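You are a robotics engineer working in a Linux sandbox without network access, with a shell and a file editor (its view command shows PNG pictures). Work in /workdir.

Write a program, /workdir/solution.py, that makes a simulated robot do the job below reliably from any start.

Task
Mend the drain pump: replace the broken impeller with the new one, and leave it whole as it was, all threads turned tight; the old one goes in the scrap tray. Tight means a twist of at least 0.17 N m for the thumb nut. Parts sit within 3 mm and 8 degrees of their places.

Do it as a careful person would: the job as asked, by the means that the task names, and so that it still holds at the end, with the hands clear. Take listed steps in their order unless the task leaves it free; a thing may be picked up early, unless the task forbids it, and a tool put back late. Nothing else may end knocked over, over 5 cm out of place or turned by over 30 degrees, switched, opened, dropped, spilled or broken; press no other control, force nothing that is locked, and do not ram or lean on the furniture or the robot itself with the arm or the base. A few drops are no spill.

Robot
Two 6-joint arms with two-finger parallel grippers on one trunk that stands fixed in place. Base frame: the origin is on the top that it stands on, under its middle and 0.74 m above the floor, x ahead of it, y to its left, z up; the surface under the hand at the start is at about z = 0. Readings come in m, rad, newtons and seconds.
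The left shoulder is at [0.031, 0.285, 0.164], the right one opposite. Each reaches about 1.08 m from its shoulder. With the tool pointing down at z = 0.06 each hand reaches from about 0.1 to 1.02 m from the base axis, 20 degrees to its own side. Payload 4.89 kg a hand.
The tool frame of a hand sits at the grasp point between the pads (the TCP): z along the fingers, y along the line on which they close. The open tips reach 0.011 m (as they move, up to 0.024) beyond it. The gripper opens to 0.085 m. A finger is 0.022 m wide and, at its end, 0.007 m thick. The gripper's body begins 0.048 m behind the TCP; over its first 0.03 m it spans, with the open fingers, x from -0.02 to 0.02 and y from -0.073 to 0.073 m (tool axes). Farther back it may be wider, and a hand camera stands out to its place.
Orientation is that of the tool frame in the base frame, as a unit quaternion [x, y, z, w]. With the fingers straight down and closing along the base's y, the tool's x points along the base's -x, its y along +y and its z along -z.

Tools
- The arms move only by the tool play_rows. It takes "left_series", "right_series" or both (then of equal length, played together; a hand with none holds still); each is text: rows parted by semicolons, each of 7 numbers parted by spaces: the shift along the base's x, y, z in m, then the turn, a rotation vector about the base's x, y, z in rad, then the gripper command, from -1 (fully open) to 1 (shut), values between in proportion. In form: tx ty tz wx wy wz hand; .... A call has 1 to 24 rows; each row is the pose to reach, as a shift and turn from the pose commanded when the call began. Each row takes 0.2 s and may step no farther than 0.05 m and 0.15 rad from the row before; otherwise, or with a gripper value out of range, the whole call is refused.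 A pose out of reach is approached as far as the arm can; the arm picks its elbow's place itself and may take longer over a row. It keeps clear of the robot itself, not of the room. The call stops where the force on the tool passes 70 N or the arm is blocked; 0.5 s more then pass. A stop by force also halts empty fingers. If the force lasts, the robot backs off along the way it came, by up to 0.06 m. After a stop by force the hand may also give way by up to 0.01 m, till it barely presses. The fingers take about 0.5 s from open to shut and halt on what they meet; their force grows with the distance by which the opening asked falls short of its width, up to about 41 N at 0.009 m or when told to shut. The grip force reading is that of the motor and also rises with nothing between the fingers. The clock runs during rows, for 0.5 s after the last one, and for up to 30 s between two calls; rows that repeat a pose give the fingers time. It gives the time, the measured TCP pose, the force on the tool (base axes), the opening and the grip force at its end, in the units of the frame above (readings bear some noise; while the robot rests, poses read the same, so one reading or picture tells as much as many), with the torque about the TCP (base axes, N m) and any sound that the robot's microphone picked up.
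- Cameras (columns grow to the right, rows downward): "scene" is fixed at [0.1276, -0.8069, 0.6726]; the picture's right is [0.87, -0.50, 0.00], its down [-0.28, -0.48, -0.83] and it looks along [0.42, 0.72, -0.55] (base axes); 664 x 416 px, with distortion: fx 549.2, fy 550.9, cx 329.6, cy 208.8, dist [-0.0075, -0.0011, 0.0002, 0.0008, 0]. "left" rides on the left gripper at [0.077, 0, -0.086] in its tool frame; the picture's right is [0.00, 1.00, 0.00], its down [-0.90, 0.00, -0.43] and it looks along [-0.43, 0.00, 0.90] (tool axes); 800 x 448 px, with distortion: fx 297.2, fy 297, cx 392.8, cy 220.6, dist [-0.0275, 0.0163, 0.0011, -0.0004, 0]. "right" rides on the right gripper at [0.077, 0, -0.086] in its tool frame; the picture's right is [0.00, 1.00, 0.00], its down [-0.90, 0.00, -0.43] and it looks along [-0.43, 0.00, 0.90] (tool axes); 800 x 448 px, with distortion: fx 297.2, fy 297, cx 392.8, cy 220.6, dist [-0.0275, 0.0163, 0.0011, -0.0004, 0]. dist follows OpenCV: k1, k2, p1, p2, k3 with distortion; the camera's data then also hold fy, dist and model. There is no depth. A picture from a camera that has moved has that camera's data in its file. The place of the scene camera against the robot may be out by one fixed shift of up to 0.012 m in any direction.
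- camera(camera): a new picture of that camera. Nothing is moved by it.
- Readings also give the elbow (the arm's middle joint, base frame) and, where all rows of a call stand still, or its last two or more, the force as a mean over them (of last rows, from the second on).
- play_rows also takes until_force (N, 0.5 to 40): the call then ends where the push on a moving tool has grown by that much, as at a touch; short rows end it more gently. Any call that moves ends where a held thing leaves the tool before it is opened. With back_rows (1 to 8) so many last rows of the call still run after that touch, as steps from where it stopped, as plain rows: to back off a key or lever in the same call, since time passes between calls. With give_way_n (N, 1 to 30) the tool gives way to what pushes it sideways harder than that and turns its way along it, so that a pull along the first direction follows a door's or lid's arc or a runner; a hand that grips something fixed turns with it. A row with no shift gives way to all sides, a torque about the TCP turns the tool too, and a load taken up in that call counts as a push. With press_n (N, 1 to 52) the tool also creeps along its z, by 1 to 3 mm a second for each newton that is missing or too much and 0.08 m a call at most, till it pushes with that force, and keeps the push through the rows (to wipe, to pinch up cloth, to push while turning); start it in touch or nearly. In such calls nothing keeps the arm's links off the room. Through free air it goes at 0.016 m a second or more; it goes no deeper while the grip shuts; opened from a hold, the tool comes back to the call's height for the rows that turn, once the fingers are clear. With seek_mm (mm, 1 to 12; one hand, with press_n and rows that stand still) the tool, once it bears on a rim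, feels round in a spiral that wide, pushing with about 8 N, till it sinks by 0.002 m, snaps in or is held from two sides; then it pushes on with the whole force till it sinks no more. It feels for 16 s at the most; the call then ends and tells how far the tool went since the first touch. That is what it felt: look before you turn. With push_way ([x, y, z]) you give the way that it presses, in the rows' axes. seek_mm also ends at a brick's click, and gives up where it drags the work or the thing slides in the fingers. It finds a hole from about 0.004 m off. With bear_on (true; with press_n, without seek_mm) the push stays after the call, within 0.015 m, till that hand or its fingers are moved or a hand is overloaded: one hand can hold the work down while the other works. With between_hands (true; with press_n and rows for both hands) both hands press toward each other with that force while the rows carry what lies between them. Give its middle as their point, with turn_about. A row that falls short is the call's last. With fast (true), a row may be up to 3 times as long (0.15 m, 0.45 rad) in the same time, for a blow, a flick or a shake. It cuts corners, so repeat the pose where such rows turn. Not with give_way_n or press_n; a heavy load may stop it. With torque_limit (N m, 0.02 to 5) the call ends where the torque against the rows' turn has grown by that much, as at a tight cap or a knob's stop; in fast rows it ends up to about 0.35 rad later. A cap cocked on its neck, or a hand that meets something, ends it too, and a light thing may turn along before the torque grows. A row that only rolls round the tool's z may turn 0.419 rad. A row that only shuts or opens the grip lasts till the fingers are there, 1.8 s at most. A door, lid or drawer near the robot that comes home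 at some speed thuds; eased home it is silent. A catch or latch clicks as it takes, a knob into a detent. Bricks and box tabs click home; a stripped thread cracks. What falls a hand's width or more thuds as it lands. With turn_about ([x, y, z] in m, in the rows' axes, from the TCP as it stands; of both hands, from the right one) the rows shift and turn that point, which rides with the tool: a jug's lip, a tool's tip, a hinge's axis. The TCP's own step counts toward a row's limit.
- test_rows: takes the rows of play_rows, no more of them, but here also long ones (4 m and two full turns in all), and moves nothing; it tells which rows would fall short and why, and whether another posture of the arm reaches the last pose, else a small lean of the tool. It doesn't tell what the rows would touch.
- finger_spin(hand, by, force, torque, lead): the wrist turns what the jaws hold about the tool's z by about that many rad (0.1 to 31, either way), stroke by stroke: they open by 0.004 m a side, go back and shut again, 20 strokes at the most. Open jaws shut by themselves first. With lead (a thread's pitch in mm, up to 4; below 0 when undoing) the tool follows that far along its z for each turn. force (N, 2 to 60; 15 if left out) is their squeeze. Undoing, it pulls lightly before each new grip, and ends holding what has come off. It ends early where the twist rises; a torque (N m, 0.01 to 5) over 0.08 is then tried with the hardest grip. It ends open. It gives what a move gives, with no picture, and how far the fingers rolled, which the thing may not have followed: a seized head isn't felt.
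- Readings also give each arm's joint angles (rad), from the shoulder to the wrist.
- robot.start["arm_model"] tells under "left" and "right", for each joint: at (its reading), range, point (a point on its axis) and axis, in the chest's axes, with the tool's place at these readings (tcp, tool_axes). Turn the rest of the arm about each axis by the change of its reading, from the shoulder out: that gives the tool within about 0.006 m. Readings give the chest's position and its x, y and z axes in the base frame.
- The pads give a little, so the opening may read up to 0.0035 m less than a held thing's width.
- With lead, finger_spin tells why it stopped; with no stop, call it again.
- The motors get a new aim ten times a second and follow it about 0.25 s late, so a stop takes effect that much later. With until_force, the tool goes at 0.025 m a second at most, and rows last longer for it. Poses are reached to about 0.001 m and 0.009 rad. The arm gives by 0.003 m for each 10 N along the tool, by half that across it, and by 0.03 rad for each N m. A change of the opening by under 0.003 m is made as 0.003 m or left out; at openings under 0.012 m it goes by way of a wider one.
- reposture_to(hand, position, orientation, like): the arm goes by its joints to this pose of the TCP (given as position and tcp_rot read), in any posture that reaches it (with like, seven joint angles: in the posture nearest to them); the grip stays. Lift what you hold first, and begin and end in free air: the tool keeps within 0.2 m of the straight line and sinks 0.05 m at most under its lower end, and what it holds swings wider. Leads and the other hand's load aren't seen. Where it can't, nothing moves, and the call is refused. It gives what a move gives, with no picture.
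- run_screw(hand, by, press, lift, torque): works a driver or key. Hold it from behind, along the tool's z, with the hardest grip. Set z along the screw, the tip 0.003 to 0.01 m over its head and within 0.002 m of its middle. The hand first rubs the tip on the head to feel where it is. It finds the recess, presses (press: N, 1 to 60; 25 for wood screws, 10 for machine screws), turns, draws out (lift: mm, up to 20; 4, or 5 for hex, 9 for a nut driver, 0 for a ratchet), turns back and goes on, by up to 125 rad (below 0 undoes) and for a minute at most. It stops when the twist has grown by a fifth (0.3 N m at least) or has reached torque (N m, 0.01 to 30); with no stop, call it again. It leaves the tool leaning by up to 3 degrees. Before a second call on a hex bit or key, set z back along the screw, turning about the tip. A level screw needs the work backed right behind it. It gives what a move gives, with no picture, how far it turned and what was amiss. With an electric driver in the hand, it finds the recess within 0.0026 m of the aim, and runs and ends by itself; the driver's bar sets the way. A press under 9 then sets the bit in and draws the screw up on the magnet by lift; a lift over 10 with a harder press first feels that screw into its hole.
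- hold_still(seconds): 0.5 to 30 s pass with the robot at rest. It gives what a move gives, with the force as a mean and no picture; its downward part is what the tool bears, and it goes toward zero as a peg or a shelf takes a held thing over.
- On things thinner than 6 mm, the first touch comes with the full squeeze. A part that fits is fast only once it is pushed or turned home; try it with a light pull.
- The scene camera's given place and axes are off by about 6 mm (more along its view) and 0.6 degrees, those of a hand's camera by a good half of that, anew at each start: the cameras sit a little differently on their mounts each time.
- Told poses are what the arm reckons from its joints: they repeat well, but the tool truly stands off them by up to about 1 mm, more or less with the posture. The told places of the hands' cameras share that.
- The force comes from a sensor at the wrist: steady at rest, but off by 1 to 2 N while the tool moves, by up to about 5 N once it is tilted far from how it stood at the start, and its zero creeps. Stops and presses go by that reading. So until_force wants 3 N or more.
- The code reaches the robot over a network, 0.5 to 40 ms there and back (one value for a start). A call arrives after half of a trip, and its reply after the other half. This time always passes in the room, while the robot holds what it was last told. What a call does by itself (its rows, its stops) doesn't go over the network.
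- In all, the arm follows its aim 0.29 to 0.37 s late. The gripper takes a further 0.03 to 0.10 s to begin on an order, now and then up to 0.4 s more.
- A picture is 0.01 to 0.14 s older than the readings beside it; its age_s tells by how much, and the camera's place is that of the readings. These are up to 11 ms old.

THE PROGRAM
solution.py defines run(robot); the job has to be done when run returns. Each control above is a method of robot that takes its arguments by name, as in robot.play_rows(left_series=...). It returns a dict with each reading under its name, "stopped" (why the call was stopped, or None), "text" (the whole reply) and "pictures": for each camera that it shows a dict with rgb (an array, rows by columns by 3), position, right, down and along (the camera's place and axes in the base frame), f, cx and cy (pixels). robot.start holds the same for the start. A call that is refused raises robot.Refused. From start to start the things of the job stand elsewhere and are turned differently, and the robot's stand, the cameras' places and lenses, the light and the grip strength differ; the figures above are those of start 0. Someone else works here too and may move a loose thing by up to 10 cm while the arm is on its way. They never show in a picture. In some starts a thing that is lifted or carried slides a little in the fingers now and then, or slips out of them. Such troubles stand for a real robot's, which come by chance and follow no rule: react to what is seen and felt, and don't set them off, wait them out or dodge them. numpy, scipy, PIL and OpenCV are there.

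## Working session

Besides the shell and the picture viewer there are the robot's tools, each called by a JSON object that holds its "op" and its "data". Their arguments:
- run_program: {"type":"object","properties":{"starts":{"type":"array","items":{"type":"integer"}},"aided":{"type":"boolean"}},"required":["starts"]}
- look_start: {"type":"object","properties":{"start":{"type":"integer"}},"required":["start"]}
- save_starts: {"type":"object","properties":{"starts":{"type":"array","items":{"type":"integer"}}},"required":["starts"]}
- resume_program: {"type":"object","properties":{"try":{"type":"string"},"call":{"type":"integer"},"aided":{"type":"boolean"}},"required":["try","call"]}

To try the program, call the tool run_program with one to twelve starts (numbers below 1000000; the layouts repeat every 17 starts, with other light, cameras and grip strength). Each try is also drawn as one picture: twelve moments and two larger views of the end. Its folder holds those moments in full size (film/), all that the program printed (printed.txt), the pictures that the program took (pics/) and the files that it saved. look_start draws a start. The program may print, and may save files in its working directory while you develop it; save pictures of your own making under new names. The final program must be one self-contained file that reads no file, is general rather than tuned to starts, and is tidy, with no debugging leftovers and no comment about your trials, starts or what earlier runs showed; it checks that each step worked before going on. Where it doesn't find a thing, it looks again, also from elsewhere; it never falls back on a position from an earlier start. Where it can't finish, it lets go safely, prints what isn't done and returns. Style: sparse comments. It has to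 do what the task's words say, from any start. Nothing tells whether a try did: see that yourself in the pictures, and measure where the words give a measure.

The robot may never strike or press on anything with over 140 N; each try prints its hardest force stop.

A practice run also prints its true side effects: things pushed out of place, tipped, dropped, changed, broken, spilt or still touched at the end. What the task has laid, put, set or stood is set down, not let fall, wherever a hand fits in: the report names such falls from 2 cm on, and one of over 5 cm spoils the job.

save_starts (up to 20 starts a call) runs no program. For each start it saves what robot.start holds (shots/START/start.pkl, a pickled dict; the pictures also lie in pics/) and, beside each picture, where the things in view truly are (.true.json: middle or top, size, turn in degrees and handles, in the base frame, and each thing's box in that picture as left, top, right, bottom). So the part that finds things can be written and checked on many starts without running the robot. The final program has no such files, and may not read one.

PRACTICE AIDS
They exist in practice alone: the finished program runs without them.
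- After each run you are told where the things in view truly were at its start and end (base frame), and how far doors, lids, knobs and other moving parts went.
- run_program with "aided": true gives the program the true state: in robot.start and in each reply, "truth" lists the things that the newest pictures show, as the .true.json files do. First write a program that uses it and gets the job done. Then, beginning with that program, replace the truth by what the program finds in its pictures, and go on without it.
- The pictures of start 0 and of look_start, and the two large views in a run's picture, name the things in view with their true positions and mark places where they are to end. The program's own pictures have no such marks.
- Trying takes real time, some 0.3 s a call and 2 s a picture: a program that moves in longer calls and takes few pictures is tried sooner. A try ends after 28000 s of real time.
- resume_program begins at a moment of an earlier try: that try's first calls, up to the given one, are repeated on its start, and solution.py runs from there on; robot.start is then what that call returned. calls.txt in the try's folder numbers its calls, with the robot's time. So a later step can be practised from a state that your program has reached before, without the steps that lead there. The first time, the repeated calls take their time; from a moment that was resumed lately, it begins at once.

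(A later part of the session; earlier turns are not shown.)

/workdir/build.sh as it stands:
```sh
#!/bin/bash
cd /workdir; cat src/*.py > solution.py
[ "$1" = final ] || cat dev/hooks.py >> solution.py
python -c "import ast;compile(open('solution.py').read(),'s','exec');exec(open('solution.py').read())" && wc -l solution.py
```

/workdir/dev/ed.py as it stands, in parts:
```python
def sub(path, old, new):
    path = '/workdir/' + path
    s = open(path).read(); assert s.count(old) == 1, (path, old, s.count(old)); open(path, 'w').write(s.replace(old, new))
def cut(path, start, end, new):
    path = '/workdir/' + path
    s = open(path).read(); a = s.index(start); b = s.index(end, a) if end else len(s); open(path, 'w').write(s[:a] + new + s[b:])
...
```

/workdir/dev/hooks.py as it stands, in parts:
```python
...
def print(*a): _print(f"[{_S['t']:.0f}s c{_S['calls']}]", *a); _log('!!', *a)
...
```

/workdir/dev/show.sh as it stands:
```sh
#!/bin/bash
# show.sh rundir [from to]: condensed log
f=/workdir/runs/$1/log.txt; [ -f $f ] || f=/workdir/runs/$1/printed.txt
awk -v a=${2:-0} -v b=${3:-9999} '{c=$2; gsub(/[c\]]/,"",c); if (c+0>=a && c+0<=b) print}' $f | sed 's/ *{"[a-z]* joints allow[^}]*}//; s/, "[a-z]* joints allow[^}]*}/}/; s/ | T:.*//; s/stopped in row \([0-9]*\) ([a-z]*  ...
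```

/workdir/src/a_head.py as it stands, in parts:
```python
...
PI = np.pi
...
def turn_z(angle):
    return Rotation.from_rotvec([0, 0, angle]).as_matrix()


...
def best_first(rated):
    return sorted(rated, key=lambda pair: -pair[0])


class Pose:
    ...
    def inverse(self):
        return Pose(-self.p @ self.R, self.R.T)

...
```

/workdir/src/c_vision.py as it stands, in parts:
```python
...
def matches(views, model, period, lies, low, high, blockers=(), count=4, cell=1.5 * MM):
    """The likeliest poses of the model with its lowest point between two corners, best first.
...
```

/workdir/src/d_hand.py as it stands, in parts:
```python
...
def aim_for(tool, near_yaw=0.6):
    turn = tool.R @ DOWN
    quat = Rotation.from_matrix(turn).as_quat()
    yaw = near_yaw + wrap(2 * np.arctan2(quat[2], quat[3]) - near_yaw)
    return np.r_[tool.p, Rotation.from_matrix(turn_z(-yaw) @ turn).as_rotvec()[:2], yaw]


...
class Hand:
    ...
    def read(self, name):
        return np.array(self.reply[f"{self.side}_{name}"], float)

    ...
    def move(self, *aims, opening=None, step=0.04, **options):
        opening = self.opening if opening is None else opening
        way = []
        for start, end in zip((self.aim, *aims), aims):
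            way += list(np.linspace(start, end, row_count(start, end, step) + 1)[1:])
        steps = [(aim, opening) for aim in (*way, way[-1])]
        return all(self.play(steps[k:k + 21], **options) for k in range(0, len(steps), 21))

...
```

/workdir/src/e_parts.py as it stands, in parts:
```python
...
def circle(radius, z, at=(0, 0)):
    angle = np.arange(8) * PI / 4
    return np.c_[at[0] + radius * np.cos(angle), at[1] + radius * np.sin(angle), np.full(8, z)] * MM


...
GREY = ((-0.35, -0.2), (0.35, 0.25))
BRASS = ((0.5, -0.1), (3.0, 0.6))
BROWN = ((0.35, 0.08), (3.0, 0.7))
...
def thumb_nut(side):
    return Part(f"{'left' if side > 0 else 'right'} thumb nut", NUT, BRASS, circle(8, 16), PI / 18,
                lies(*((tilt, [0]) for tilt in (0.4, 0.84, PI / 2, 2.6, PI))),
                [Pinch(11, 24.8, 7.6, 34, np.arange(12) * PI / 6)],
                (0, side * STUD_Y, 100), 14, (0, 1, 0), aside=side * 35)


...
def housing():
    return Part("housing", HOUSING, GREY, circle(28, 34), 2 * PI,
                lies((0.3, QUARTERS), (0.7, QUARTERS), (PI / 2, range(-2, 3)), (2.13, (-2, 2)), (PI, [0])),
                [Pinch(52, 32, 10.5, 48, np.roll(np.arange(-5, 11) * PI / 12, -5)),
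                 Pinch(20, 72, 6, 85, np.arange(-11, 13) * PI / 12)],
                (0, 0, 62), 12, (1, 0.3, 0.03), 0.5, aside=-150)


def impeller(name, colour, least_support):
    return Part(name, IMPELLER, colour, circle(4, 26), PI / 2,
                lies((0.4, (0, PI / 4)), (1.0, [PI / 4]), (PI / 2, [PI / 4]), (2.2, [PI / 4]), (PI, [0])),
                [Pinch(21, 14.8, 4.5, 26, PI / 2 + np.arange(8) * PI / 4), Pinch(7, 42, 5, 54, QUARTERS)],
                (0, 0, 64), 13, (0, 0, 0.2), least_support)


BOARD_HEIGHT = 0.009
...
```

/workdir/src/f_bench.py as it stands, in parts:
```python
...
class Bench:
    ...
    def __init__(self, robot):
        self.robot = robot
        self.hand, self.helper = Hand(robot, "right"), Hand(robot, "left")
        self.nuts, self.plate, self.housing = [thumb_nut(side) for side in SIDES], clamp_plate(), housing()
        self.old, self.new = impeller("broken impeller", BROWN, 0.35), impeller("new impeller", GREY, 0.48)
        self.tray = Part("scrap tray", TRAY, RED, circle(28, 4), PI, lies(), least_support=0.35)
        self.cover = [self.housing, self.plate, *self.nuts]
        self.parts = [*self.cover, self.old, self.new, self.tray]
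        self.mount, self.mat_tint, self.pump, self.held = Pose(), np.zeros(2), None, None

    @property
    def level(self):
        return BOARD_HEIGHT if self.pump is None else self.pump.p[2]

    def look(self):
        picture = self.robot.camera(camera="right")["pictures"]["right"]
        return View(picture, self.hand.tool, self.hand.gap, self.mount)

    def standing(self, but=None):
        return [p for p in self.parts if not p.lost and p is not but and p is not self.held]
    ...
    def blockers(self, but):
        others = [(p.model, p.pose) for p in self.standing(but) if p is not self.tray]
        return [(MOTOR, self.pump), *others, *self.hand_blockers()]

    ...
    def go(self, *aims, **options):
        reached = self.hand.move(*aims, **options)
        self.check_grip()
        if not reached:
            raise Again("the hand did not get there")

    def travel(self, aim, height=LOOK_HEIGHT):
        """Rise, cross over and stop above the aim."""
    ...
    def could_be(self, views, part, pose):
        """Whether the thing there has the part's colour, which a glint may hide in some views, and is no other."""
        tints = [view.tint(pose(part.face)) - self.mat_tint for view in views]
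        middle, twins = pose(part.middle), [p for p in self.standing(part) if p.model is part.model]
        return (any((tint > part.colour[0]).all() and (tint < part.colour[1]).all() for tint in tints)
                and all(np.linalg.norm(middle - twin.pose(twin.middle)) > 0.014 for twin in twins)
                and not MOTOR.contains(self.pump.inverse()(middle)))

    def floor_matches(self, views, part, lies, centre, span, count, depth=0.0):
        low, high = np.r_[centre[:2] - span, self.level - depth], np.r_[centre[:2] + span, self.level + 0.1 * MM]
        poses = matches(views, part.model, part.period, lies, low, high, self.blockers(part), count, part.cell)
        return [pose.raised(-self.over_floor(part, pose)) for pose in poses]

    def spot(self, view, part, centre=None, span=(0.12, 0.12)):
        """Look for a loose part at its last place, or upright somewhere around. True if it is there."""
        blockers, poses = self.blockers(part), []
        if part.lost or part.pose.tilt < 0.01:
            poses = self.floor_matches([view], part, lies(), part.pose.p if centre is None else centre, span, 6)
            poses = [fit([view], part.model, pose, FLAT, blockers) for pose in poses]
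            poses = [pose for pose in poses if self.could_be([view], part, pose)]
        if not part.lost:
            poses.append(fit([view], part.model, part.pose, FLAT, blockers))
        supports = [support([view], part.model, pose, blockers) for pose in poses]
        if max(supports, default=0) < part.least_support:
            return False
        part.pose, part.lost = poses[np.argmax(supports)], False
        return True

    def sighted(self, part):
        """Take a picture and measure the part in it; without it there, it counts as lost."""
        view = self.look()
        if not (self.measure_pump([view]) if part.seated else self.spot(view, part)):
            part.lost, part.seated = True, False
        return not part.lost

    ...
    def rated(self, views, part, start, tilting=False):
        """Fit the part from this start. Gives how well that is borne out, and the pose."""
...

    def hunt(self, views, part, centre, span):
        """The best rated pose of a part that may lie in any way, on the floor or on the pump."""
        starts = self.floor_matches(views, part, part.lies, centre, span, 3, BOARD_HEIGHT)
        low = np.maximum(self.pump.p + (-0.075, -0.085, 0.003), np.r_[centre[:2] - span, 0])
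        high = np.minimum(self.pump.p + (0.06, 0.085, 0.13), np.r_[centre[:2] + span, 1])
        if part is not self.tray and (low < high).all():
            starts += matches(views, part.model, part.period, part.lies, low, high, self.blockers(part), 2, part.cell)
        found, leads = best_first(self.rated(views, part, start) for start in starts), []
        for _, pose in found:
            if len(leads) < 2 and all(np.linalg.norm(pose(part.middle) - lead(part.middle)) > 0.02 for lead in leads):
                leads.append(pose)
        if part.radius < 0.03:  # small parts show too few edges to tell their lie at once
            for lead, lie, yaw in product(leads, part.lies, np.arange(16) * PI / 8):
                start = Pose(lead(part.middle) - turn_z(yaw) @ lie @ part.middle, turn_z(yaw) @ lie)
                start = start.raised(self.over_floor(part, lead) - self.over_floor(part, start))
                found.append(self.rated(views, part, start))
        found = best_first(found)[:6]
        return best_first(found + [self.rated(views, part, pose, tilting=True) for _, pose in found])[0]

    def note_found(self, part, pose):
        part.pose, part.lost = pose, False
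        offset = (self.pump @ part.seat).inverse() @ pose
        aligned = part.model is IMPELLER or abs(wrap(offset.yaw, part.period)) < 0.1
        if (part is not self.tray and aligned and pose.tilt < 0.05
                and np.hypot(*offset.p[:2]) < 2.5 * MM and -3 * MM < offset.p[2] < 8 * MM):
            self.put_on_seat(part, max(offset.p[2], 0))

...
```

```bash
cd /workdir && cat src/g_*.py
```

```text
# ---------------------------------------------------------------- picking up and putting down

class Handling(Bench):
    def surroundings(self, but):
        """The obstacles, and points before and behind the board where the trunk and the leaflet stand."""
        fence = np.mgrid[-0.26:0.17:2j, -0.4:0.4:0.02, 0.1:0.4:0.05].reshape(3, -1).T
        return np.concatenate([self.obstacles(but), self.pump(fence)])

    @staticmethod
    def crowding(aim, opening, points, own=np.zeros((0, 3))):
        distances = distances_from_hand(tool_pose(aim), opening, np.concatenate([points, own]))
        return (3 * np.maximum(1 - distances / (2 * MM), 0).sum() + 0.1 * np.exp(-distances[:len(points)] / 0.005).sum()
                + 100 * max(overreach(aim) - 0.02, 0) + 0.05 * abs(aim[5] - 0.1))

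    def possible_grips(self, part):
        """Each as (cost, pinch, aim). Best is a full grip along the part's axis, then one that can set it upright."""
        floor = self.floor(part.pose.p)
        for rank, pinch in enumerate(part.pinches):
            for yaw, pitch in product(pinch.yaws, np.arange(-18, 18) * PI / 18):
                if not wrist_allows(aim_for(part.pose @ pinch.tool(yaw, pitch))):
                    continue
                cost = 2 * rank + 0.05 * abs(yaw) + 3 * abs(pitch) + 6 * abs(pitch - np.clip(pitch, *LOW_LEAN))
                for shift, depth in product((0, 4.5 * MM, -4.5 * MM, 9 * MM, -9 * MM), (pinch.depth, 3 * MM)):
                    tool = part.pose @ pinch.tool(yaw, pitch, shift, depth)
                    if tool(hand_model(pinch.width).cloud)[:, 2].min() > floor - 0.5 * MM:
                        yield cost + 200 * abs(shift) + (depth < pinch.depth), pinch, aim_for(tool)

    def plan_grip(self, part):
        if part.seated:
            part.pinch = part.pinches[0]
            return aim_for(Pose(part.pose.p, self.pump.R) @ part.pinch.tool(part.pinch.yaws[0]))
        points, own = self.surroundings(part), part.pose(part.cloud)
        best, least = None, np.inf
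        for cost, pinch, aim in sorted(self.possible_grips(part), key=lambda grip: grip[0]):
            if cost >= least:
                break
            cost += self.crowding(aim, pinch.opening, points, own)
            cost += 4 * sum(np.exp(-np.sum(((aim - missed) / np.repeat([0.01, 0.3], 3)) ** 2)) for _, missed in part.misses)
            if cost < least:
                part.pinch, best, least = pinch, aim, cost
        if best is None:
            raise Stuck(f"the {part.name} lies so that it cannot be gripped")
        return best

    def close_on(self, part, aim):
        """Come in by the aim, look once more and shut the fingers. True if they grip the part."""
        hand, before = self.hand, part.pose
        tool, opening = tool_pose(aim), part.pinch.opening
        back = np.r_[-tool.R[:, 2], 0, 0, 0]
        clear = finger_reach(opening) - tool.inverse()(before(part.cloud))[:, 2].min()
        self.travel(aim + (clear + 0.012) * back)
        self.go(aim + (clear + 0.012) * back, opening=opening)
        if not self.sighted(part):
            return False
        shift, turn = part.pose.p - before.p, wrap(Pose(R=part.pose.R @ before.R.T).yaw, part.period)
        if np.linalg.norm(shift) > 8 * MM or abs(turn) > 0.2 or abs(part.pose.tilt - before.tilt) > 0.1:
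            return False
        aim = np.r_[part.pose.p + turn_z(turn) @ (aim[:3] - before.p), aim[3:5], aim[5] + turn]
        hand.catch_up()
        hand.move(aim + (clear + 0.004) * back)
        if hand.feel(aim, 6, 4 * MM) or (hand.aim - aim) @ back < 1.5 * MM:
            hand.set_opening(0)
            if self.grips(part):
                return True
            hand.set_opening(opening)
        hand.move(aim + (clear + 0.012) * back, step=0.01)
        part.lost, part.seated = True, False
        return False

    def grasp(self, part):
        """Shut the fingers on the part, where it is seen to be just before."""
        for _ in range(10):
            if part.lost:
                self.search(part)
            aim, place = self.plan_grip(part), part.pose.p
            with suppress(Again):
                self.look_down_on(place, aim[5])
                if self.sighted(part):
                    aim, place = self.plan_grip(part), part.pose.p
                    if self.close_on(part, aim):
                        return
            part.misses.append((place, aim))
        raise Stuck(f"the {part.name} could not be gripped")

    def hold(self, part):
        """Note how the part, still at rest, lies in the shut fingers."""
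        view = self.look()
        pose = fit([view], part.model, part.pose, FLAT, self.blockers(part))
        part.in_hand, self.held = view.tool.inverse() @ pose, part

    def lift(self, part):
        """Draw the part clear of what it rests on. False if it is held fast."""
        way = 4 * MM + part.lead_in * (self.over_floor(part, part.pose) > 5 * MM)
        free = self.hand.feel(self.hand.aim + way * HIGHER, 6.5, 3 * MM)
        self.check_grip()
        part.seated = part.seated and not free
        return free

    def let_go(self):
        part, self.held = self.held, None
        part.pose = self.hand.tool @ part.in_hand
        self.hand.set_opening(part.pinch.opening)
        self.hand.move(self.hand.aim + 0.03 * HIGHER, step=0.02)

    def follow_slide(self, view):
        """Measure the held part anew if it has slid in the fingers."""
        part, axes = self.held, view.tool.R
        before = view.tool @ part.in_hand
        sunk = fit([view], part.model, before, np.array([0, 0.5 * MM, 1.5 * MM, 0, 0, 0]), axes=axes)
        freedom = np.array([2 * MM, 0.3 * MM, 2 * MM, 0.003, 0.05, 0.03])
        slid = [fit([view], part.model, before.nudged(np.array([x * MM, 0, z * MM, 0, tilt, 0]), axes), freedom, axes=axes)
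                for x, z, tilt in ((0, 0, 0), (0, 4, 0), (0, 8, 0), (3, 2, 0), (-3, 2, 0), (0, 2, 0.15), (0, 2, -0.15))]
        choices = [(before, 0), (sunk, 0.05), *((pose, 0.14) for pose in slid)]
        pose = best_first((support([view], part.model, pose) - doubt, pose) for pose, doubt in choices)[0][1]
        part.in_hand = view.tool.inverse() @ pose

    def carry(self, aim):
        """Bring the load over the aim, no higher than it takes to clear what stands on the way."""
        part, tops = self.held, np.full((200, 400), self.level + 0.028)

        def cells(points):
            return tuple((points[:, :2] / (5 * MM) + (0, 200)).astype(int).T)

        points = self.obstacles(part)
        np.maximum.at(tops, cells(points), points[:, 2])
        tops = ndimage.maximum_filter(tops, 5) + 0.009
        bulk = np.concatenate([hand_model(part.pinch.width).cloud, part.in_hand(part.cloud)])
        start, end = self.hand.aim * (1 - HIGHER), aim * (1 - HIGHER)
        way = np.linspace(start, end, row_count(start, end, 0.02) + 1)
        needed = [(tops[cells(points)] - points[:, 2]).max() for points in (tool_pose(stop)(bulk) for stop in way)]
        needed = ndimage.maximum_filter1d(needed, 3)
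        way[:, 2] = np.minimum(np.maximum.accumulate(needed), np.maximum.accumulate(needed[::-1])[::-1])
        if abs(way[0, 2] - self.hand.aim[2]) > 1.5 * MM:
            self.go(way[0], step=0.025)
        self.go(*way[1:], step=0.025)

    def aim_to_put(self, part, target):
        """The handiest aim that brings the held part to the target, or to a pose that looks the same."""
        aims = [aim_for(Pose(target.p, turn_z(turn) @ target.R) @ part.in_hand.inverse())
                for turn in np.arange(0, 2 * PI - 0.01, part.period)]
        return min(aims, key=lambda aim: abs(aim[5] - 0.2))

    def resting(self, part, position, lean, yaw):
        """The aim at which the held part is over the position and it, or else a fingertip, meets the floor."""
        aim = np.r_[0, 0, 0, lean, yaw]
        tool = tool_pose(aim)
        load = tool @ part.in_hand
        lowest = min(load(part.cloud)[:, 2].min(), tool(hand_model(part.pinch.width).cloud)[:, 2].min() + MM)
        aim[:3] = *(position - load.p)[:2], self.floor(position) - lowest
        return aim

    def free_place(self, part, shunned):
        """An aim that stands the held part as upright as can be on the near half of the board, with room around it."""
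        up = DOWN @ part.in_hand.R[:, 2]
        lean = np.clip((np.arcsin(up[1]), -np.arctan2(up[0], up[2])), -MOST_LEAN, MOST_LEAN)
        while lean[1] < LOW_LEAN[0]:
            load = tool_pose(self.resting(part, self.pump.p, lean, 0)) @ part.in_hand
            if self.over_floor(part, load) < MM:
                break
            lean[1] += 0.05
        yaws = [self.aim_to_put(part, self.pump)[5]] if np.abs(lean).max() < 0.2 else (PI / 2, -PI / 2)
        points = self.surroundings(part)
        others = cKDTree(np.concatenate([self.obstacles(part), *shunned])[:, :2])
        places, room = [], 0.036 if part.squarely_held else 0.08
        for x, y, yaw in product((-0.13, -0.11, -0.09, -0.07), np.arange(-0.335, 0.34, 0.015), yaws):
            aim = self.resting(part, self.pump((x, y, 0)), lean, yaw)
            cloud = (tool_pose(aim) @ part.in_hand)(part.cloud)
            foot = self.pump.inverse()(cloud[cloud[:, 2] < cloud[:, 2].min() + 3 * MM])[:, :2]
            if (foot > BOARD[0] + 0.012).all() and (foot < BOARD[1] - 0.012).all():
                cramped = max(room - others.query(cloud[:, :2])[0].min(), 0)
                places.append((200 * (cramped + overreach(aim)) + 10 * np.hypot(x + 0.12, y - part.aside), aim))
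        places.sort(key=lambda place: place[0])
        return min(places[:40], key=lambda place: place[0] + self.crowding(place[1], part.pinch.opening, points))[1]

    def set_down(self, part, aim):
        """Lower the held part to the aim and let go. False if something was in the way."""
        hand = self.hand
        self.go(np.r_[aim[:2], min(hand.aim[2], aim[2] + 0.04), aim[3:]], step=0.02)
        if hand.feel(aim + 0.008 * HIGHER, step=4 * MM):
            hand.feel(aim - 0.006 * HIGHER)
        self.check_grip()
        if hand.aim[2] > aim[2] + 4 * MM:
            self.follow_slide(self.look())
            if hand.aim[2] > self.resting(part, (hand.tool @ part.in_hand).p, aim[3:5], aim[5])[2] + 4 * MM:
                return False
        self.let_go()
        part.misses, part.lost = [], part.pose.tilt > 0.15
        if not part.lost:
            part.pose = upright(*part.pose.p[:2], self.floor(part.pose.p), part.pose.yaw)
        return True

    def park(self, part):
        shunned = []
        aim = self.free_place(part, shunned)
        for _ in range(8):
            self.carry(aim)
            view = self.look()
            self.note_moves(view)
            self.follow_slide(view)
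            before, aim = aim, self.free_place(part, shunned)
            if np.abs((aim - before) * (1 - HIGHER) / np.repeat([8 * MM, 0.2], 3)).max() < 1:
                if self.set_down(part, aim):
                    return
                shunned.append((tool_pose(aim) @ part.in_hand)(part.cloud))
                aim = self.free_place(part, shunned)
        raise Stuck(f"there is no free place for the {part.name}")

    def lay_aside(self, part):
        self.park(part)
        if part.lost:
            raise Again(f"the {part.name} does not stand upright yet")

    def scrap(self, part):
        for _ in range(6):
            if self.tray.lost:
                self.search(self.tray)
            points = self.surroundings(part)
            aim = min((self.resting(part, self.tray.pose.p, (0, 0), yaw) for yaw in np.arange(-3, 6) * PI / 6),
                      key=lambda aim: self.crowding(aim, part.pinch.opening, points))
            self.carry(aim)
            view, before = self.look(), self.tray.pose.p
            self.follow_slide(view)
            if not self.spot(view, self.tray):
                self.tray.lost = True
            elif (np.linalg.norm(self.tray.pose.p - before) < 0.012
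                  and self.set_down(part, self.resting(part, self.tray.pose.p, (0, 0), aim[5]))):
                self.travel(self.hand.aim)
                if not self.sighted(self.tray):
                    self.search(self.tray)
                if not self.in_tray(part.pose.p):
                    raise Again("the broken impeller is not in the tray")
                return
        raise Stuck("the broken impeller could not be laid in the tray")

    # ------------------------------------------------------------ seating a part

    def seat_aim(self, part, over):
        seat = self.pump @ part.seat.raised(over)
        if part is self.plate:
            seat.p[:2] += 0.4 * (self.housing.pose.p - seat.p)[:2]
        return self.aim_to_put(part, seat)

    def insert(self, part, over=0.0):
        """Lower the held part to this height over its seat, and keep hold of it."""
        hand, clear = self.hand, part.lead_in - over + 4 * MM
        for _ in range(3):
            if not part.squarely_held:
                break
            self.carry(self.seat_aim(part, over))
            view = self.look()
            self.follow_slide(view)
            if not self.measure_pump([view]):
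                self.find_pump()
                continue
            if not part.squarely_held:
                break
            aim = self.seat_aim(part, over)
            hand.catch_up()
            self.go(np.r_[aim[:2], hand.aim[2], aim[3:]], aim + clear * HIGHER, step=0.015)
            for _ in range(3):
                hand.feel(np.r_[hand.aim[:2], aim[2] - 5 * MM, hand.aim[3:]])
                self.check_grip()
                if hand.aim[2] < aim[2] + 2.5 * MM:
                    return
                hand.press(10, seek_mm=3)
                hand.press(1)
                self.check_grip()
            hand.feel(hand.aim + clear * HIGHER, 12, 3 * MM)
        self.park(part)
        raise Again(f"the {part.name} needs a better grip")

    def leave_seated(self, part, over=0.0):
        self.let_go()
        self.put_on_seat(part, over)
        self.travel(self.hand.aim)
        views = [self.look()]
        if not (self.measure_pump(views) and self.sits(views, part)):
            part.lost, part.seated = True, False
            self.search(part)
            if not part.seated or part.over_seat > over + 2.5 * MM:
                raise Again(f"the {part.name} does not sit on the pump")

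    def is_fast(self, part):
        """Try the gripped part with a light pull."""
        fast = not self.hand.feel(self.hand.aim + 5 * MM * HIGHER, 3.5, 1 * MM)
        return fast and self.grips(part)
```

```bash
cd /workdir && cat src/h_*.py
```

```text
# ---------------------------------------------------------------- the job

class Job(Handling):
    def take(self, part):
        if part is self.old and part.seated:
            self.clear_helpers_way()
        self.grasp(part)
        if part is self.old and part.seated:
            self.pull_impeller(part)
        elif part in self.nuts and part.seated:
            self.unscrew(part)
        else:
            self.hold(part)
            if not self.lift(part):
                part.misses.append((part.pose.p, self.hand.aim))
                self.let_go()
                raise Again(f"the {part.name} would not lift")

    def bring(self, part, deliver):
        def attempt():
            if self.held is not part:
                self.take(part)
            deliver(part)

        persist(attempt)

    def fit_part(self, part):
        self.insert(part)
        self.leave_seated(part)

    # ------------------------------------------------------------ the impellers

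    def helper_aims(self):
        """The left hand's way in from the side, to where its fingertips bear on the motor's rim."""
        turn = np.array([0, -1.0, self.pump.yaw - PI / 2])
        axes = tool_pose(np.r_[0, 0, 0, turn]).R
        touch = self.pump((0, 0.0195, 0.0675)) - axes @ (0.011, 0, finger_reach(HELPER_OPENING))
        way = (self.pump((0, 0.2, 0.18)), touch - 0.06 * axes[:, 2] + 0.015 * UP, touch + 0.012 * UP, touch)
        return [plumb(self.pump((0, 0.34, 0.26)), turn[2]), *(np.r_[position, turn] for position in way)]

    def clear_helpers_way(self):
        for _ in range(4):
            self.look_down_on(self.pump((-0.02, 0.06, 0)), 0)
            view = self.look()
            self.old.pose = max((Pose(self.old.pose.p, turn_z(yaw)) for yaw in np.arange(0, PI / 2, 0.05)),
                                key=lambda pose: support([view], IMPELLER, pose))
            if not self.measure_pump([view]):
                self.find_pump()
                continue
            self.note_moves(view)
            tool = tool_pose(self.helper_aims()[-1])
            in_the_way = [p for p in self.standing(self.tray) if not p.seated
                          and distances_from_hand(tool, HELPER_OPENING, p.pose(p.cloud)).min() < 4 * MM]
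            if not in_the_way:
                return
            self.bring(in_the_way[0], self.lay_aside)
        raise Stuck("there is no room to hold the motor down")

    def pull_against_helper(self, touch):
        """Pull in steps, while the left hand bears on the motor hard enough to keep it from tipping."""
        hand, helper = self.hand, self.helper
        zero, helper_zero, start = hand.upward_force, helper.upward_force, hand.tool.p[2]
        if helper.feel(touch - 0.01 * HIGHER, step=3 * MM) or abs(helper.aim[2] - touch[2]) > 6 * MM:
            return False
        while hand.tool.p[2] < start + 8 * MM:
            wanted = np.clip(1.4 * (zero - hand.upward_force) + 5, 15, 45)
            while (missing := wanted + helper_zero - helper.upward_force) > 0 and helper.aim[2] > touch[2] - 0.022:
                if not helper.move(helper.aim - np.clip(0.3 * missing, 1, 3) * MM * HIGHER):
                    return False
            if missing > 0.35 * wanted or not hand.move(hand.aim + 2 * MM * HIGHER):
                return False
        return hand.move(np.r_[hand.aim[:2], start + 0.025, hand.aim[3:]], step=4 * MM)

    def pull_impeller(self, part):
        helper = self.helper
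        *way, touch = self.helper_aims()
        way_back, start = [helper.aim], self.hand.aim
        self.hold(part)
        for aim, step in zip(way, (0.04, 0.04, 0.03, 0.01)):
            if not helper.move(aim, opening=HELPER_OPENING, step=step):
                break
            way_back.append(aim)
        pulled = len(way_back) > len(way) and self.pull_against_helper(touch)
        if not pulled and self.grips(part):
            self.hand.move(start, step=4 * MM)
        for aim in way_back[::-1]:
            if not any(helper.move(aim) for _ in range(3)):
                raise Stuck("the left hand cannot withdraw")
        self.check_grip()
        if not pulled:
            self.let_go()
            raise Again("the broken impeller did not come off")
        part.seated = False

    def fit_impeller(self, part):
        hand = self.hand
        self.insert(part)
        for force in (30, 42, 52):
            hand.press(force, rows=12)
            hand.press(1)
            start = hand.aim
            if self.is_fast(part):
                self.leave_seated(part)
                return
            self.check_grip()
            hand.feel(start - 2 * MM * HIGHER)
        self.park(part)
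        raise Again("the new impeller did not snap onto the shaft")

    # ------------------------------------------------------------ the thumb nuts

    def screw(self, nut, angle):
        """Turn the gripped nut, stroke by stroke; above zero drives it down."""
        hand, way = self.hand, -np.sign(angle)
        left = abs(angle)
        while left > 1e-3:
            room = STROKE - way * (hand.aim[5] - hand.middle_yaw)
            if room < min(left, 0.5):
                hand.regrip(hand.middle_yaw - way * STROKE, nut.pinch.opening)
                room = 2 * STROKE
            turn = min(left, room)
            rise = way * turn / (2 * PI) * PITCH
            if not self.grips(nut) or not hand.play(hand.rolling(way * turn, rise, 0.0)):
                hand.set_opening(nut.pinch.opening)
                raise Again(f"the {nut.name} could not be turned")
            nut.over_seat, left = nut.over_seat + rise, left - turn

    def grip_afresh(self, nut, aim):
        self.hand.set_opening(nut.pinch.opening)
        self.hand.move(aim)
        self.hand.set_opening(0)

    def unscrew(self, nut):
        self.screw(nut, -2 * PI * (max(THREAD - nut.over_seat, 0) / PITCH + 0.6))
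        for _ in range(4):
            self.put_on_seat(nut, THREAD)
            self.hand.regrip(0.0, nut.pinch.opening)
            self.hold(nut)
            start = self.hand.aim
            if self.lift(nut):
                return
            self.held = None
            self.grip_afresh(nut, start - 1.5 * MM * HIGHER)
            self.screw(nut, -2 * PI * 1.6)
        self.hand.set_opening(nut.pinch.opening)
        raise Stuck(f"the {nut.name} does not come off")

    def grasp_on_stud(self, nut):
        """Grip the nut with the wrist wound back for a full stroke."""
        self.grasp(nut)
        if not nut.seated:
            self.hand.set_opening(nut.pinch.opening)
            raise Again(f"the {nut.name} is not on its stud")
        self.hand.regrip(self.hand.middle_yaw + STROKE, nut.pinch.opening)

    def fit_nut(self, nut):
        """Screw the nut on until it is just short of the plate; tightened alone it would cock the plate."""
        hand = self.hand
        self.insert(nut, THREAD)
        self.leave_seated(nut, THREAD)
        for _ in range(3):
            self.put_on_seat(nut, THREAD)
            self.grasp_on_stud(nut)
            hand.move(hand.aim - 0.5 * MM * HIGHER)
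            self.screw(nut, 2 * STROKE)
            start = hand.aim
            if self.is_fast(nut):
                self.grip_afresh(nut, start)
                self.screw(nut, 2 * PI * (nut.over_seat - 0.3 * MM) / PITCH)
                hand.set_opening(nut.pinch.opening)
                return
            if self.grips(nut):
                hand.feel(start)
            hand.set_opening(nut.pinch.opening)
        self.put_on_seat(nut, THREAD)
        raise Again(f"the {nut.name} did not take the thread")

    def tighten(self, nut, torque):
        """Turn in small steps until the twist is reached. Gives the angle that this took."""
        hand = self.hand
        self.put_on_seat(nut)
        self.grasp_on_stud(nut)
        zero, step, turned = hand.read("moment")[2], 0.1, 0.0
        while turned < 16:
            self.screw(nut, step)
            turned += step
            twist = hand.read("moment")[2] - zero
            if twist >= torque:
                hand.set_opening(nut.pinch.opening)
                self.put_on_seat(nut)
                return turned
            step = np.clip((torque - twist) / 0.6, 0.06, 0.3)
        hand.set_opening(nut.pinch.opening)
        raise Again(f"the {nut.name} did not get tight")

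    def tighten_both(self):
        self.tighten(self.nuts[1], 0.4 * TIGHT)
        for k in range(8):
            if self.tighten(self.nuts[k % 2], TIGHT * (0.7 if k == 0 else 1)) < 0.35 and k > 1:
                return
        raise Stuck("the nuts do not stay tight")

    # ------------------------------------------------------------ from start to end

    def survey(self):
        for hand in (self.helper, self.hand):
            hand.move(np.r_[hand.aim[:2], max(hand.aim[2], 0.39), hand.aim[3:]])
        self.helper.move(plumb((0.4, 0.5, 0.35), 0))
        for part in self.cover:
            part.seated = True
        view = self.calibrate()
        for part in (self.tray, self.new):
            if not self.spot(view, part, self.pump((-0.03, 0, 0)), (0.17, 0.42)):
                self.search(part)

    def open_pump(self):
        self.bring(self.plate, self.lay_aside)
        self.bring(self.housing, self.lay_aside)
        self.put_on_seat(self.old)

    def inspect(self):
        views = []
        for yaw in (PI / 2, 0):
            self.look_down_on(self.pump.p, self.pump.yaw + yaw)
            views.append(self.look())
        if not self.measure_pump(views) or not all(self.sits(views, part) for part in self.cover):
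            raise Again("the pump does not look whole")

    def steps(self):
        return [("find the pump, the tray and the new impeller", lambda: persist(self.survey, 3)),
                ("take off the thumb nuts", lambda: [self.bring(nut, self.lay_aside) for nut in self.nuts]),
                ("take off the plate and the housing", self.open_pump),
                ("put the broken impeller in the tray", lambda: self.bring(self.old, self.scrap)),
                ("press on the new impeller", lambda: self.bring(self.new, self.fit_impeller)),
                ("put back the housing", lambda: self.bring(self.housing, self.fit_part)),
                ("put back the plate", lambda: self.bring(self.plate, self.fit_part)),
                ("screw on the thumb nuts", lambda: [self.bring(nut, self.fit_nut) for nut in self.nuts]),
                ("tighten the thumb nuts", lambda: persist(self.tighten_both, 3)),
                ("check the whole pump", lambda: persist(self.inspect, 2))]

    def withdraw(self):
        """Put down whatever is held and take the hand up, clear of the pump."""
        hand = self.hand
        try:
            if self.held:
                self.park(self.held)
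        except (Stuck, Again):
            if self.held:
                for position in ((*hand.aim[:2], 0.22), self.pump((-0.11, 0, 0.21))):
                    hand.move(np.r_[position, hand.aim[3:]])
                hand.feel(hand.aim * (1 - HIGHER), step=4 * MM)
                self.let_go()
        if hand.opening == 0:
            hand.set_opening(hand.gap + 0.01)
        hand.move(np.r_[hand.aim[:2], 0.32, hand.aim[3:]])


def run(robot):
    job = Job(robot)
    steps = job.steps()
    try:
        while steps:
            steps[0][1]()
            steps.pop(0)
        print("The pump is mended.")
    except (Stuck, Again, robot.Refused) as trouble:
        print(f"Stopped: {trouble}. Not done: {'; '.join(name for name, _ in steps)}.")
    job.withdraw()
```

```bash
cd /workdir && cat dev/ed.py dev/hunts.py dev/inj.sh dev/sum.sh dev/hi.sh; cat dev/hooks.py; ls dev; ls; ls runs 2>/dev/null | tail -20
```

```text
def sub(path, old, new):
    path = '/workdir/' + path
    s = open(path).read(); assert s.count(old) == 1, (path, old, s.count(old)); open(path, 'w').write(s.replace(old, new))
def cut(path, start, end, new):
    path = '/workdir/' + path
    s = open(path).read(); a = s.index(start); b = s.index(end, a) if end else len(s); open(path, 'w').write(s[:a] + new + s[b:])
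A, B, C, D, E, F, G, H = 'src/a_head.py src/b_shapes.py src/c_vision.py src/d_hand.py src/e_parts.py src/f_bench.py src/g_handling.py src/h_job.py'.split()
K = 'dev/hooks.py'
# replay the hunts of the given runs offline: hunts.py RUN[:max]...
exec(open('/workdir/dev/rv.py').read())
import time, re
for arg in sys.argv[1:]:
    run,*sel=arg.split(':'); R=f'/workdir/runs/{run}/'; looks=[]; k=0
    for line in open(R+'log.txt'):
        m=re.search(r'LOOK v(\d+)',line)
        if m: looks.append(int(m[1]))
        m=re.search(r'= hunt (.*?) ->',line)
        if m:
            k+=1
            if sel and str(k) not in sel[0].split(','): continue
            vs=[load(R+f'v{n:03d}.pkl') for n in looks[-4:]]
            job=vs[-1][0]; views=[v for _,v in vs]; part=[p for p in job.parts if p.name==m[1]][0]
            centre=np.mean([v.tool.p+0.06*turn_z(aim_for(v.tool)[5])[:,0] for v in views],axis=0)
            if np.abs(centre-job.pump.p)[:2].max()<.12: job.measure_pump(views)
            t=time.time(); merit,pose=job.hunt(views,part,centre,0.15)
            key={'housing':'pump housing'}.get(part.name,'thumb nut' if 'nut' in part.name else part.name)
            T={(tuple(x['centre']),x['yaw'],x['tilt']) for v in views for x in v.d['truth'] or [] if x['name']==key and 'centre' in x}
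            print(run,k,looks[-4],part.name,f'{merit:.2f}',F(pose(part.middle),n=0),f'tilt {np.degrees(pose.tilt):.0f} {time.time()-t:.0f}s | T',*[f'{F(c,n=0)}/{ti}' for c,y,ti in T],flush=True)
            if merit>0.45:
                job.note_found(part,pose)
                try: a=job.plan_grip(part); print('   grip',F(a[:3]),F(a[3:],57.3,0),part.pinch.width,part.seated)
                except Stuck as e: print(e)
#!/bin/bash
# inj.sh SEED P_DROP MAX_DROPS P_MOVE "WHICH list" "(lo,hi)"
cd /workdir; ./build.sh; echo "SEED, P_DROP, MAX_DROPS, P_MOVE, WHICH, WAY = $1, $2, $3, $4, $5, $6" >> solution.py; cat dev/inject.py >> solution.py
python -c "exec(open('solution.py').read())"
#!/bin/bash
# sum.sh 018: troubles of every run of a batch
for d in /workdir/runs/$1_start*; do echo "== $(basename $d)"; /workdir/dev/show.sh $(basename $d) | grep -E "MOVED|!!|left the tool|seek_mm|-> False" | grep -vE "follow_slide|~l " | sed 's/ to \[.*NOT/ NOT/' | cut -c1-${2:-170} | head -${3:-12}; done
#!/bin/bash
# hi.sh RUN from to [lines]: decisions only
/workdir/dev/show.sh $1 $2 $3 | grep -E "NOT|!!|= |HELD|until_force|> (park|insert|set_down|lift)" | sed 's/ err \[[^]]*\] \[[^]]*\]//; s/w 0.0248[0-9]*//; s/the commanded pose is now.*//; s/ ->  sup \[\]//; s/\(sup \[[0-9.]*, [0-9.]*, [0-9.]*\)[^]]*\]/\1]/; s/^\[[0-9]*s /[/; s/  */ /g' | cut -c1-${W:-170} | head -${4:-60}


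# ======== development hooks
import pickle, functools, traceback
def _f(a, k=1000, n=1): return '[' + ' '.join(f'{v * k:.{n}f}' for v in np.ravel(a)) + ']'
def _p(p): return 'None' if p is None else f'{_f(p.p)} yaw {np.degrees(p.yaw):.1f} tilt {np.degrees(p.tilt):.1f}'
_S = dict(n=0, calls=0, t=0, depth=0)
_print = print
def _log(*a):
    with open('log.txt', 'a') as f: _print(f"[{_S['t']:.0f}s c{_S['calls']}]" + ' ' * _S['depth'], *a, file=f)
def print(*a): _print(f"[{_S['t']:.0f}s c{_S['calls']}]", *a); _log('!!', *a)
_play = Hand.play
def play(self, steps, **o):
    r = _play(self, steps, **o); _S['calls'] += 1; _S['t'] = self.reply['time_s']
    std = ('time_s', 'left_', 'right_', 'chest', 'text', 'pictures', 'truth', 'stopped', 'right joints', 'left joints')
    extra = {k: v for k, v in self.reply.items() if not k.startswith(std)}
    m = self.measured()
    _log(f"~{self.side[0]} n={len(steps)} {o or ''} to {_f(steps[-1][0][:3])} {_f(steps[-1][0][3:], 57.3)} err {_f((m - steps[-1][0])[:3])} {_f((m - steps[-1][0])[3:], 57.3)} F{_f(self.read('ft_force'), 1)} Mz {self.read('moment')[2]} gap {self.gap * 1000:.1f}", '' if r else 'NOT ' + str(self.reply['stopped'])[:110], extra or '')
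    return r
Hand.play = play
def look(self):
    r = self.robot.camera(camera='right'); pic = r['pictures']['right']; _S['n'] += 1; _S['calls'] += 1
    v = View(pic, self.hand.tool, self.hand.gap, self.mount)
    d = dict(pic={k: x for k, x in pic.items() if k != 'rgb'}, p=self.hand.read('position'), q=self.hand.read('tcp_rot'), gap=self.hand.gap, truth=r.get('truth'), mount=(self.mount.p, self.mount.R),
             pump=self.pump and (self.pump.p, self.pump.R), held=self.held and (self.held.name, self.held.in_hand.p, self.held.in_hand.R), parts={p.name: (p.pose.p, p.pose.R, p.seated, p.lost, p.over_seat) for p in self.parts if p.pose is not None}, mat=self.mat_tint,
             helper=(self.helper.tool.p, self.helper.tool.R, self.helper.gap))
    pickle.dump(d, open(f"v{_S['n']:03d}.pkl", 'wb')); cv2.imwrite(f"v{_S['n']:03d}.png", pic['rgb'][..., ::-1])
    T = [f"{t['name']} {_f(t['centre'], n=0)} {t.get('yaw')}/{t.get('tilt')}" for t in r.get('truth') or [] if 'centre' in t and t['name'] not in ('pump leaflet', 'teal t-shirt')]
    if self.held:
        for t in r.get('truth') or []:
            if t['name'].split()[-1] == self.held.name.split()[-1] and 'centre' in t and np.linalg.norm(np.array(t['centre']) - v.tool.p) < 0.07:
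                _log('HELD', t['name'], _f(v.tool.inverse()(t['centre'])), 'tilt', t['tilt'], 'yaw', t['yaw'])
    for t in r.get('truth') or []:
        if 'centre' in t and t['name'] in ('new impeller', 'scrap tray', 'pump motor', 'clamp plate', 'pump housing'):
            was = _S.setdefault('was', {}).get(t['name']); h = self.held and t['name'].split()[-1] == self.held.name.split()[-1]
            if was and not h and not was[1] and np.linalg.norm(np.array(t['centre']) - was[0]) > 0.006: _log('MOVED', t['name'], was[0], '->', t['centre'], t['yaw'], t['tilt'])
            _S['was'][t['name']] = (t['centre'], h)
    _log(f"LOOK v{_S['n']:03d}", *(['| T:', '; '.join(T)] if T else []))
    return v
Bench.look = look
_support = support
def support(*a, **k):
    r = _support(*a, **k); _S.setdefault('sup', []).append(round(float(r), 2)); return r
def _trace(cls, name, quiet=False):
    f = getattr(cls, name)
    def g(self, *a, **k):
        part = next((x for x in a if isinstance(x, Part)), self.held if name == 'follow_slide' else None)
        if not quiet: _log('>', name, part.name if part else '')
        _S['depth'] += 1; _S['sup'] = []
        try: r = f(self, *a, **k)
        finally: _S['depth'] -= 1
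        if quiet:
            s = f"= {name} {part.name if part else ''} -> {r if isinstance(r, (bool, np.bool_, float)) else ''} sup {_S['sup'] if len(_S['sup']) < 12 else sorted(_S['sup'])[::-1][:8]} "
            if name == 'plan_grip': s += f'{_f(r[:3])} {_f(r[3:], 57.3)} in part {_f(part.pose.inverse()(r[:3]))} w {part.pinch.width}'
            elif name in ('measure_pump', 'fit_mount'): s += _p(self.pump) + ' ' + ' '.join(f"{p.name[:7]}{_f((self.pump.inverse() @ p.pose).p - p.seat.p)}{np.degrees(p.pose.yaw):.1f}" for p in self.standing() if p.seated and name != 'fit_mount')
            elif name in ('hold', 'follow_slide'): s += f"in hand {_f(part.in_hand.p)} {_f(Rotation.from_matrix(part.in_hand.R @ DOWN).as_rotvec(), 57.3)}"
            elif name == 'hunt': s += f'merit {r[0]:.2f} ' + _p(r[1])
            elif part: s += _p(part.pose) + (' SEATED' if part.seated else '')
            _log(s)
        return r
    setattr(cls, name, g)
for _n in ('grasp', 'park', 'scrap', 'insert', 'unscrew', 'fit_nut', 'tighten', 'pull_impeller', 'search', 'calibrate', 'set_down', 'lift', 'fit_impeller', 'inspect', 'find_pump', 'carry', 'pull_against_helper'):
    _trace(Job, _n)
for _n in ('spot', 'measure_pump', 'sits', 'hold', 'follow_slide', 'hunt', 'plan_grip', 'fit_mount'):
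    _trace(Job, _n, True)
e1.py
e10.py
e11.py
e12.py
e13.py
e2.py
e3.py
e4.py
e5.py
e6.py
e7.py
e8.py
e9.py
ed.py
hi.sh
hooks.py
hunts.py
inj.sh
inject.py
lib.py
mont.py
mount0.npy
mounts.pkl
moves.py
resume.py
rv.py
show.sh
sum.sh
t1.py
t2.py
t3.py
t4.py
t5.py
t6.py
vt.py
build.sh
dev
pics
runs
shots
solution.py
src
src_v1
start0
024_start3
024_start6
024_start7
024_start9
025_start0
025_start10
025_start12
025_start14
025_start15
025_start5
026_start0
026_start12
026_start15
026_start5
027_start11
027_start12
027_start16
027_start2
027_start4
027_start7
```

```bash
cd /workdir && grep -h "follow_slide" runs/02[3-7]_start*/log.txt | sed 's/^\[[^]]*\] *//' | awk '{print}' | python -c "
import sys,re,numpy as np
rows={}
for l in sys.stdin:
    m=re.match(r'= follow_slide (.*?) ->.*?sup \[(.*?)\] in hand (.*)',l)
    if not m: continue
    s=np.array(eval('['+m[2]+']')); n=m[1].replace('left ','').replace('right ','')
    rows.setdefault(n,[]).append((s[0],s[1]-s[0],s[2:].max()-s[0]))
for n,r in rows.items():
    r=np.array(r); print(n,len(r),'base',np.percentile(r[:,0],[0,10,50,90]).round(2),'sunk',np.percentile(r[:,1],[50,90,100]).round(2),'slid',np.percentile(r[:,2],[50,90,97,100]).round(2))
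"; dev/hi.sh 027_start11 236 252 20; grep -h "follow_slide" runs/018_start*/log.txt | head -3
```

```text
thumb nut 93 base [0.26 0.51 0.67 0.77] sunk [0.09 0.25 0.51] slid [0.1  0.27 0.39 0.5 ]
clamp plate 54 base [0.24 0.33 0.66 0.75] sunk [0.06 0.19 0.45] slid [0.11 0.28 0.48 0.56]
housing 46 base [0.23 0.48 0.6  0.68] sunk [0.05 0.18 0.52] slid [0.08 0.22 0.29 0.54]
broken impeller 22 base [0.18 0.22 0.45 0.65] sunk [0.2  0.53 0.57] slid [0.22 0.48 0.5  0.54]
new impeller 25 base [0.23 0.24 0.36 0.61] sunk [0.34 0.52 0.57] slid [0.33 0.54 0.56 0.57]
[c236] = spot new impeller -> True sup [0.7, 0.32, 0.22] [373.1 38.2 8.3] yaw 28.3 tilt 0.0
[c238] ~r n=5 {'until_force': 6} to [373.1 38.2 49.3] [0.0 0.0 118.3] F[-0.2 0.9 0.3] Mz 0.04 gap 26.4 
[c240] = hold new impeller in hand [0.2 -0.1 40.7] [-0.1 -0.0 89.7]
[c240] > lift new impeller
[c241] ~r n=3 {'until_force': 6.5} to [373.1 38.2 53.3] [0.0 0.0 118.3] F[-0.3 0.8 -0.8] Mz -0.01 gap 14.9 
[c241] > insert new impeller
[c244] HELD new impeller [0.4 -0.3 26.4] tilt 1 yaw -81.0
[c244] = follow_slide new impeller -> sup [0.31, 0.36, 0.39] in hand [0.6 -0.4 42.4] [5.8 5.6 86.5]
[c244] = measure_pump -> True sup [0.68] [394.8 -169.0 8.3] yaw 0.0 tilt 0.0 
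[c244] > park new impeller
[c247] HELD new impeller [0.1 -0.5 26.8] tilt 7 yaw -84.0
[c247] = spot left thumb nut -> True sup [0.74, 0.74] [264.9 -23.4 8.3] yaw -0.0 tilt 0.0
[c247] = follow_slide new impeller -> sup [0.3, 0.37, 0.47] in hand [-1.8 -0.3 46.1] [5.2 4.6 83.0]
[c247] > set_down new impeller
[c249] ~r n=8 {'until_force': 5.0} to [297.9 -68.6 61.9] [0.8 -6.4 -6.8] F[-1.1 0.5 0.2] Mz 0.0 gap 14.9 
[c250] ~r n=8 {'until_force': 5.0} to [297.9 -68.6 47.9] [0.8 -6.4 -6.8] F[-0.5 0.5 -0.2] Mz 0.05 gap 14.9 NOT r8 force
[c252] !! Trying again: the new impeller needs a better grip.
[c252] = plan_grip new impeller [304.8 -68.3 49.3] [0.0 0.0 -0.0] in part [0.0 0.0 41.0] w 0.0148
[121s c53]  = follow_slide right thumb nut -> True sup [0.78, 0.77, 0.32, 0.3, 0.76, 0.71, 0.51, 0.78, 0.66] in hand [-0.4 0.2 27.5] [0.1 -0.5 0.4]
[212s c89]  = follow_slide left thumb nut -> False sup [0.8, 0.78, 0.33, 0.32, 0.77, 0.74, 0.56, 0.8, 0.79] in hand [-0.2 0.0 27.2] [0.0 0.1 0.2]
[239s c108]  = follow_slide clamp plate -> True sup [0.77, 0.69, 0.57, 0.57, 0.77, 0.76, 0.78, 0.78, 0.51] in hand [-0.5 -0.1 24.7] [-0.2 0.1 90.8]
```

```bash
cd /workdir && cp -r src src_v2 && cat > /tmp/e.py <<'EOF'
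exec(open('/workdir/dev/ed.py').read())
# parts: keep the turn nearest to the last one
sub(E, '''    @property
    def squarely_held(self):''', '''    def seen_at(self, pose):
        """Take the pose; of those that look the same, the one nearest to the last."""
        last = pose if self.pose is None else self.pose
        turns = [pose.R @ turn_z(turn) for turn in np.arange(0, 2 * PI - 0.01, self.period)]
        self.pose, self.lost = Pose(pose.p, max(turns, key=lambda turn: np.trace(turn @ last.R.T))), False

    @property
    def squarely_held(self):''')
sub(F, '''        part.pose, part.lost = poses[np.argmax(supports)], False
''', '''        part.seen_at(poses[np.argmax(supports)])
''')
sub(F, '''        part.pose, part.lost = pose, False
        offset =''', '''        part.seen_at(pose)
        offset =''')
sub(G, '''        """The handiest aim that brings the held part to the target, or to a pose that looks the same."""
        aims = [aim_for(Pose(target.p, turn_z(turn) @ target.R) @ part.in_hand.inverse())
                for turn in np.arange(0, 2 * PI - 0.01, part.period)]
''', '''        """The handiest aim that brings the held part to the target; nuts and impellers may be turned there."""
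        turns = np.arange(0, 2 * PI - 0.01, part.period) if part.period < PI else [0]
        aims = [aim_for(Pose(target.p, turn_z(turn) @ target.R) @ part.in_hand.inverse()) for turn in turns]
''')
# faces and support
sub(E, 'NUT, BRASS, circle(8, 16), PI / 18', 'NUT, BRASS, circle(8, 12), PI / 18')
sub(E, 'HOUSING, GREY, circle(28, 34), 2 * PI', 'HOUSING, GREY, circle(26, 28), 2 * PI')
sub(E, 'IMPELLER, colour, circle(4, 26), PI / 2', 'IMPELLER, colour, circle(4, 20), PI / 2')
sub(F, 'impeller("broken impeller", BROWN, 0.35)', 'impeller("broken impeller", BROWN, 0.45)')
sub(F, '''        return (any((tint > part.colour[0]).all() and (tint < part.colour[1]).all() for tint in tints)
''', '''        return (np.mean([(tint > part.colour[0]).all() and (tint < part.colour[1]).all() for tint in tints]) >= 0.5
''')
cut(F, '    def hunt(self', '        if part.radius < 0.03', '''    def hunt(self, views, part, centre, span):
        """The best rated pose of a part that may lie in any way, on the floor or on the pump."""
        on_floor, on_pump = self.floor_matches(views, part, part.lies, centre, span, 3, BOARD_HEIGHT), []
        low = np.maximum(self.pump.p + (-0.075, -0.085, 0.003), np.r_[centre[:2] - span, 0])
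        high = np.minimum(self.pump.p + (0.06, 0.085, 0.13), np.r_[centre[:2] + span, 1])
        if part is not self.tray and (low < high).all():
            on_pump = matches(views, part.model, part.period, part.lies, low, high, self.blockers(part), 2, part.cell)
        found, leads = [], []
        for starts, count in ((on_floor, 2), (on_pump, 3)):
            ratings = best_first(self.rated(views, part, start) for start in starts)
            found += ratings
            for _, pose in ratings:
                apart = all(np.linalg.norm(pose(part.middle) - lead(part.middle)) > 0.02 for lead in leads)
                if apart and len(leads) < count:
                    leads.append(pose)
''')
sub(G, '''        choices = [(before, 0), (sunk, 0.05), *((pose, 0.14) for pose in slid)]
''', '''        choices = [(before, 0), (sunk, 0.05), *((pose, 0.14 + 0.7 * (before.inverse() @ pose).tilt) for pose in slid)]
''')
sub(G, '''        self.travel(aim + (clear + 0.012) * back)
        self.go(aim + (clear + 0.012) * back, opening=opening)
        if not self.sighted(part):
            return False
''', '''        hover = aim + (clear + 0.012) * back
        self.travel(hover)
        if not hand.move(hover, opening=opening, step=0.01, until_force=10):
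            part.lost, part.seated = True, False
        if part.lost or not self.sighted(part):
            return False
''')
EOF
python /tmp/e.py && ./build.sh && grep -n "until_force" runs/024_start1/log.txt | head -3; (python dev/hunts.py 027_start2:1,2,3 & python dev/hunts.py 027_start4:1,2,3 ; wait)
```

```text
1587 solution.py
36:[43s c26]  ~r n=5 {'until_force': 6} to [393.6 -125.3 136.4] [0.0 0.0 -0.0] err [0.4 0.4 -0.3] [0.0 0.1 0.3] F[0.0 0.0 -0.3] Mz 0.02 gap 34.3  
60:[116s c47]   ~r n=8 {'until_force': 6.5} to [393.6 -125.3 161.1] [0.0 0.0 0.0] err [0.6 0.7 0.1] [-0.2 -0.1 0.0] F[-0.7 -0.2 -1.2] Mz 0.0 gap 24.1  
70:[124s c52]   ~r n=9 {'until_force': 5.0} to [263.6 -104.9 43.1] [-0.3 -0.1 10.0] err [-0.1 0.9 -0.3] [-0.1 0.0 0.2] F[-0.2 0.5 -0.5] Mz 0.02 gap 24.1  
027_start2 1 19 clamp plate 0.68 [320 38 16] tilt 3 20s | T [320 37 19]/3
027_start4 1 28 broken impeller 0.27 [407 -151 32] tilt 57 30s | T [418 -358 22]/0
   grip [320.2 38.6 35.8] [0 3 90] 0.0479 False
027_start2 2 26 clamp plate 0.74 [302 63 13] tilt 0 20s | T [302 62 16]/0
027_start4 2 32 broken impeller 0.29 [448 -154 25] tilt 180 33s | T [418 -358 22]/0
   grip [302.5 62.7 32.6] [0 0 90] 0.0479 False
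027_start2 3 42 broken impeller 0.35 [378 -156 24] tilt 126 30s | T [368 -314 21]/117
027_start4 3 36 broken impeller 0.30 [374 -154 24] tilt 90 32s | T [418 -358 22]/0
```

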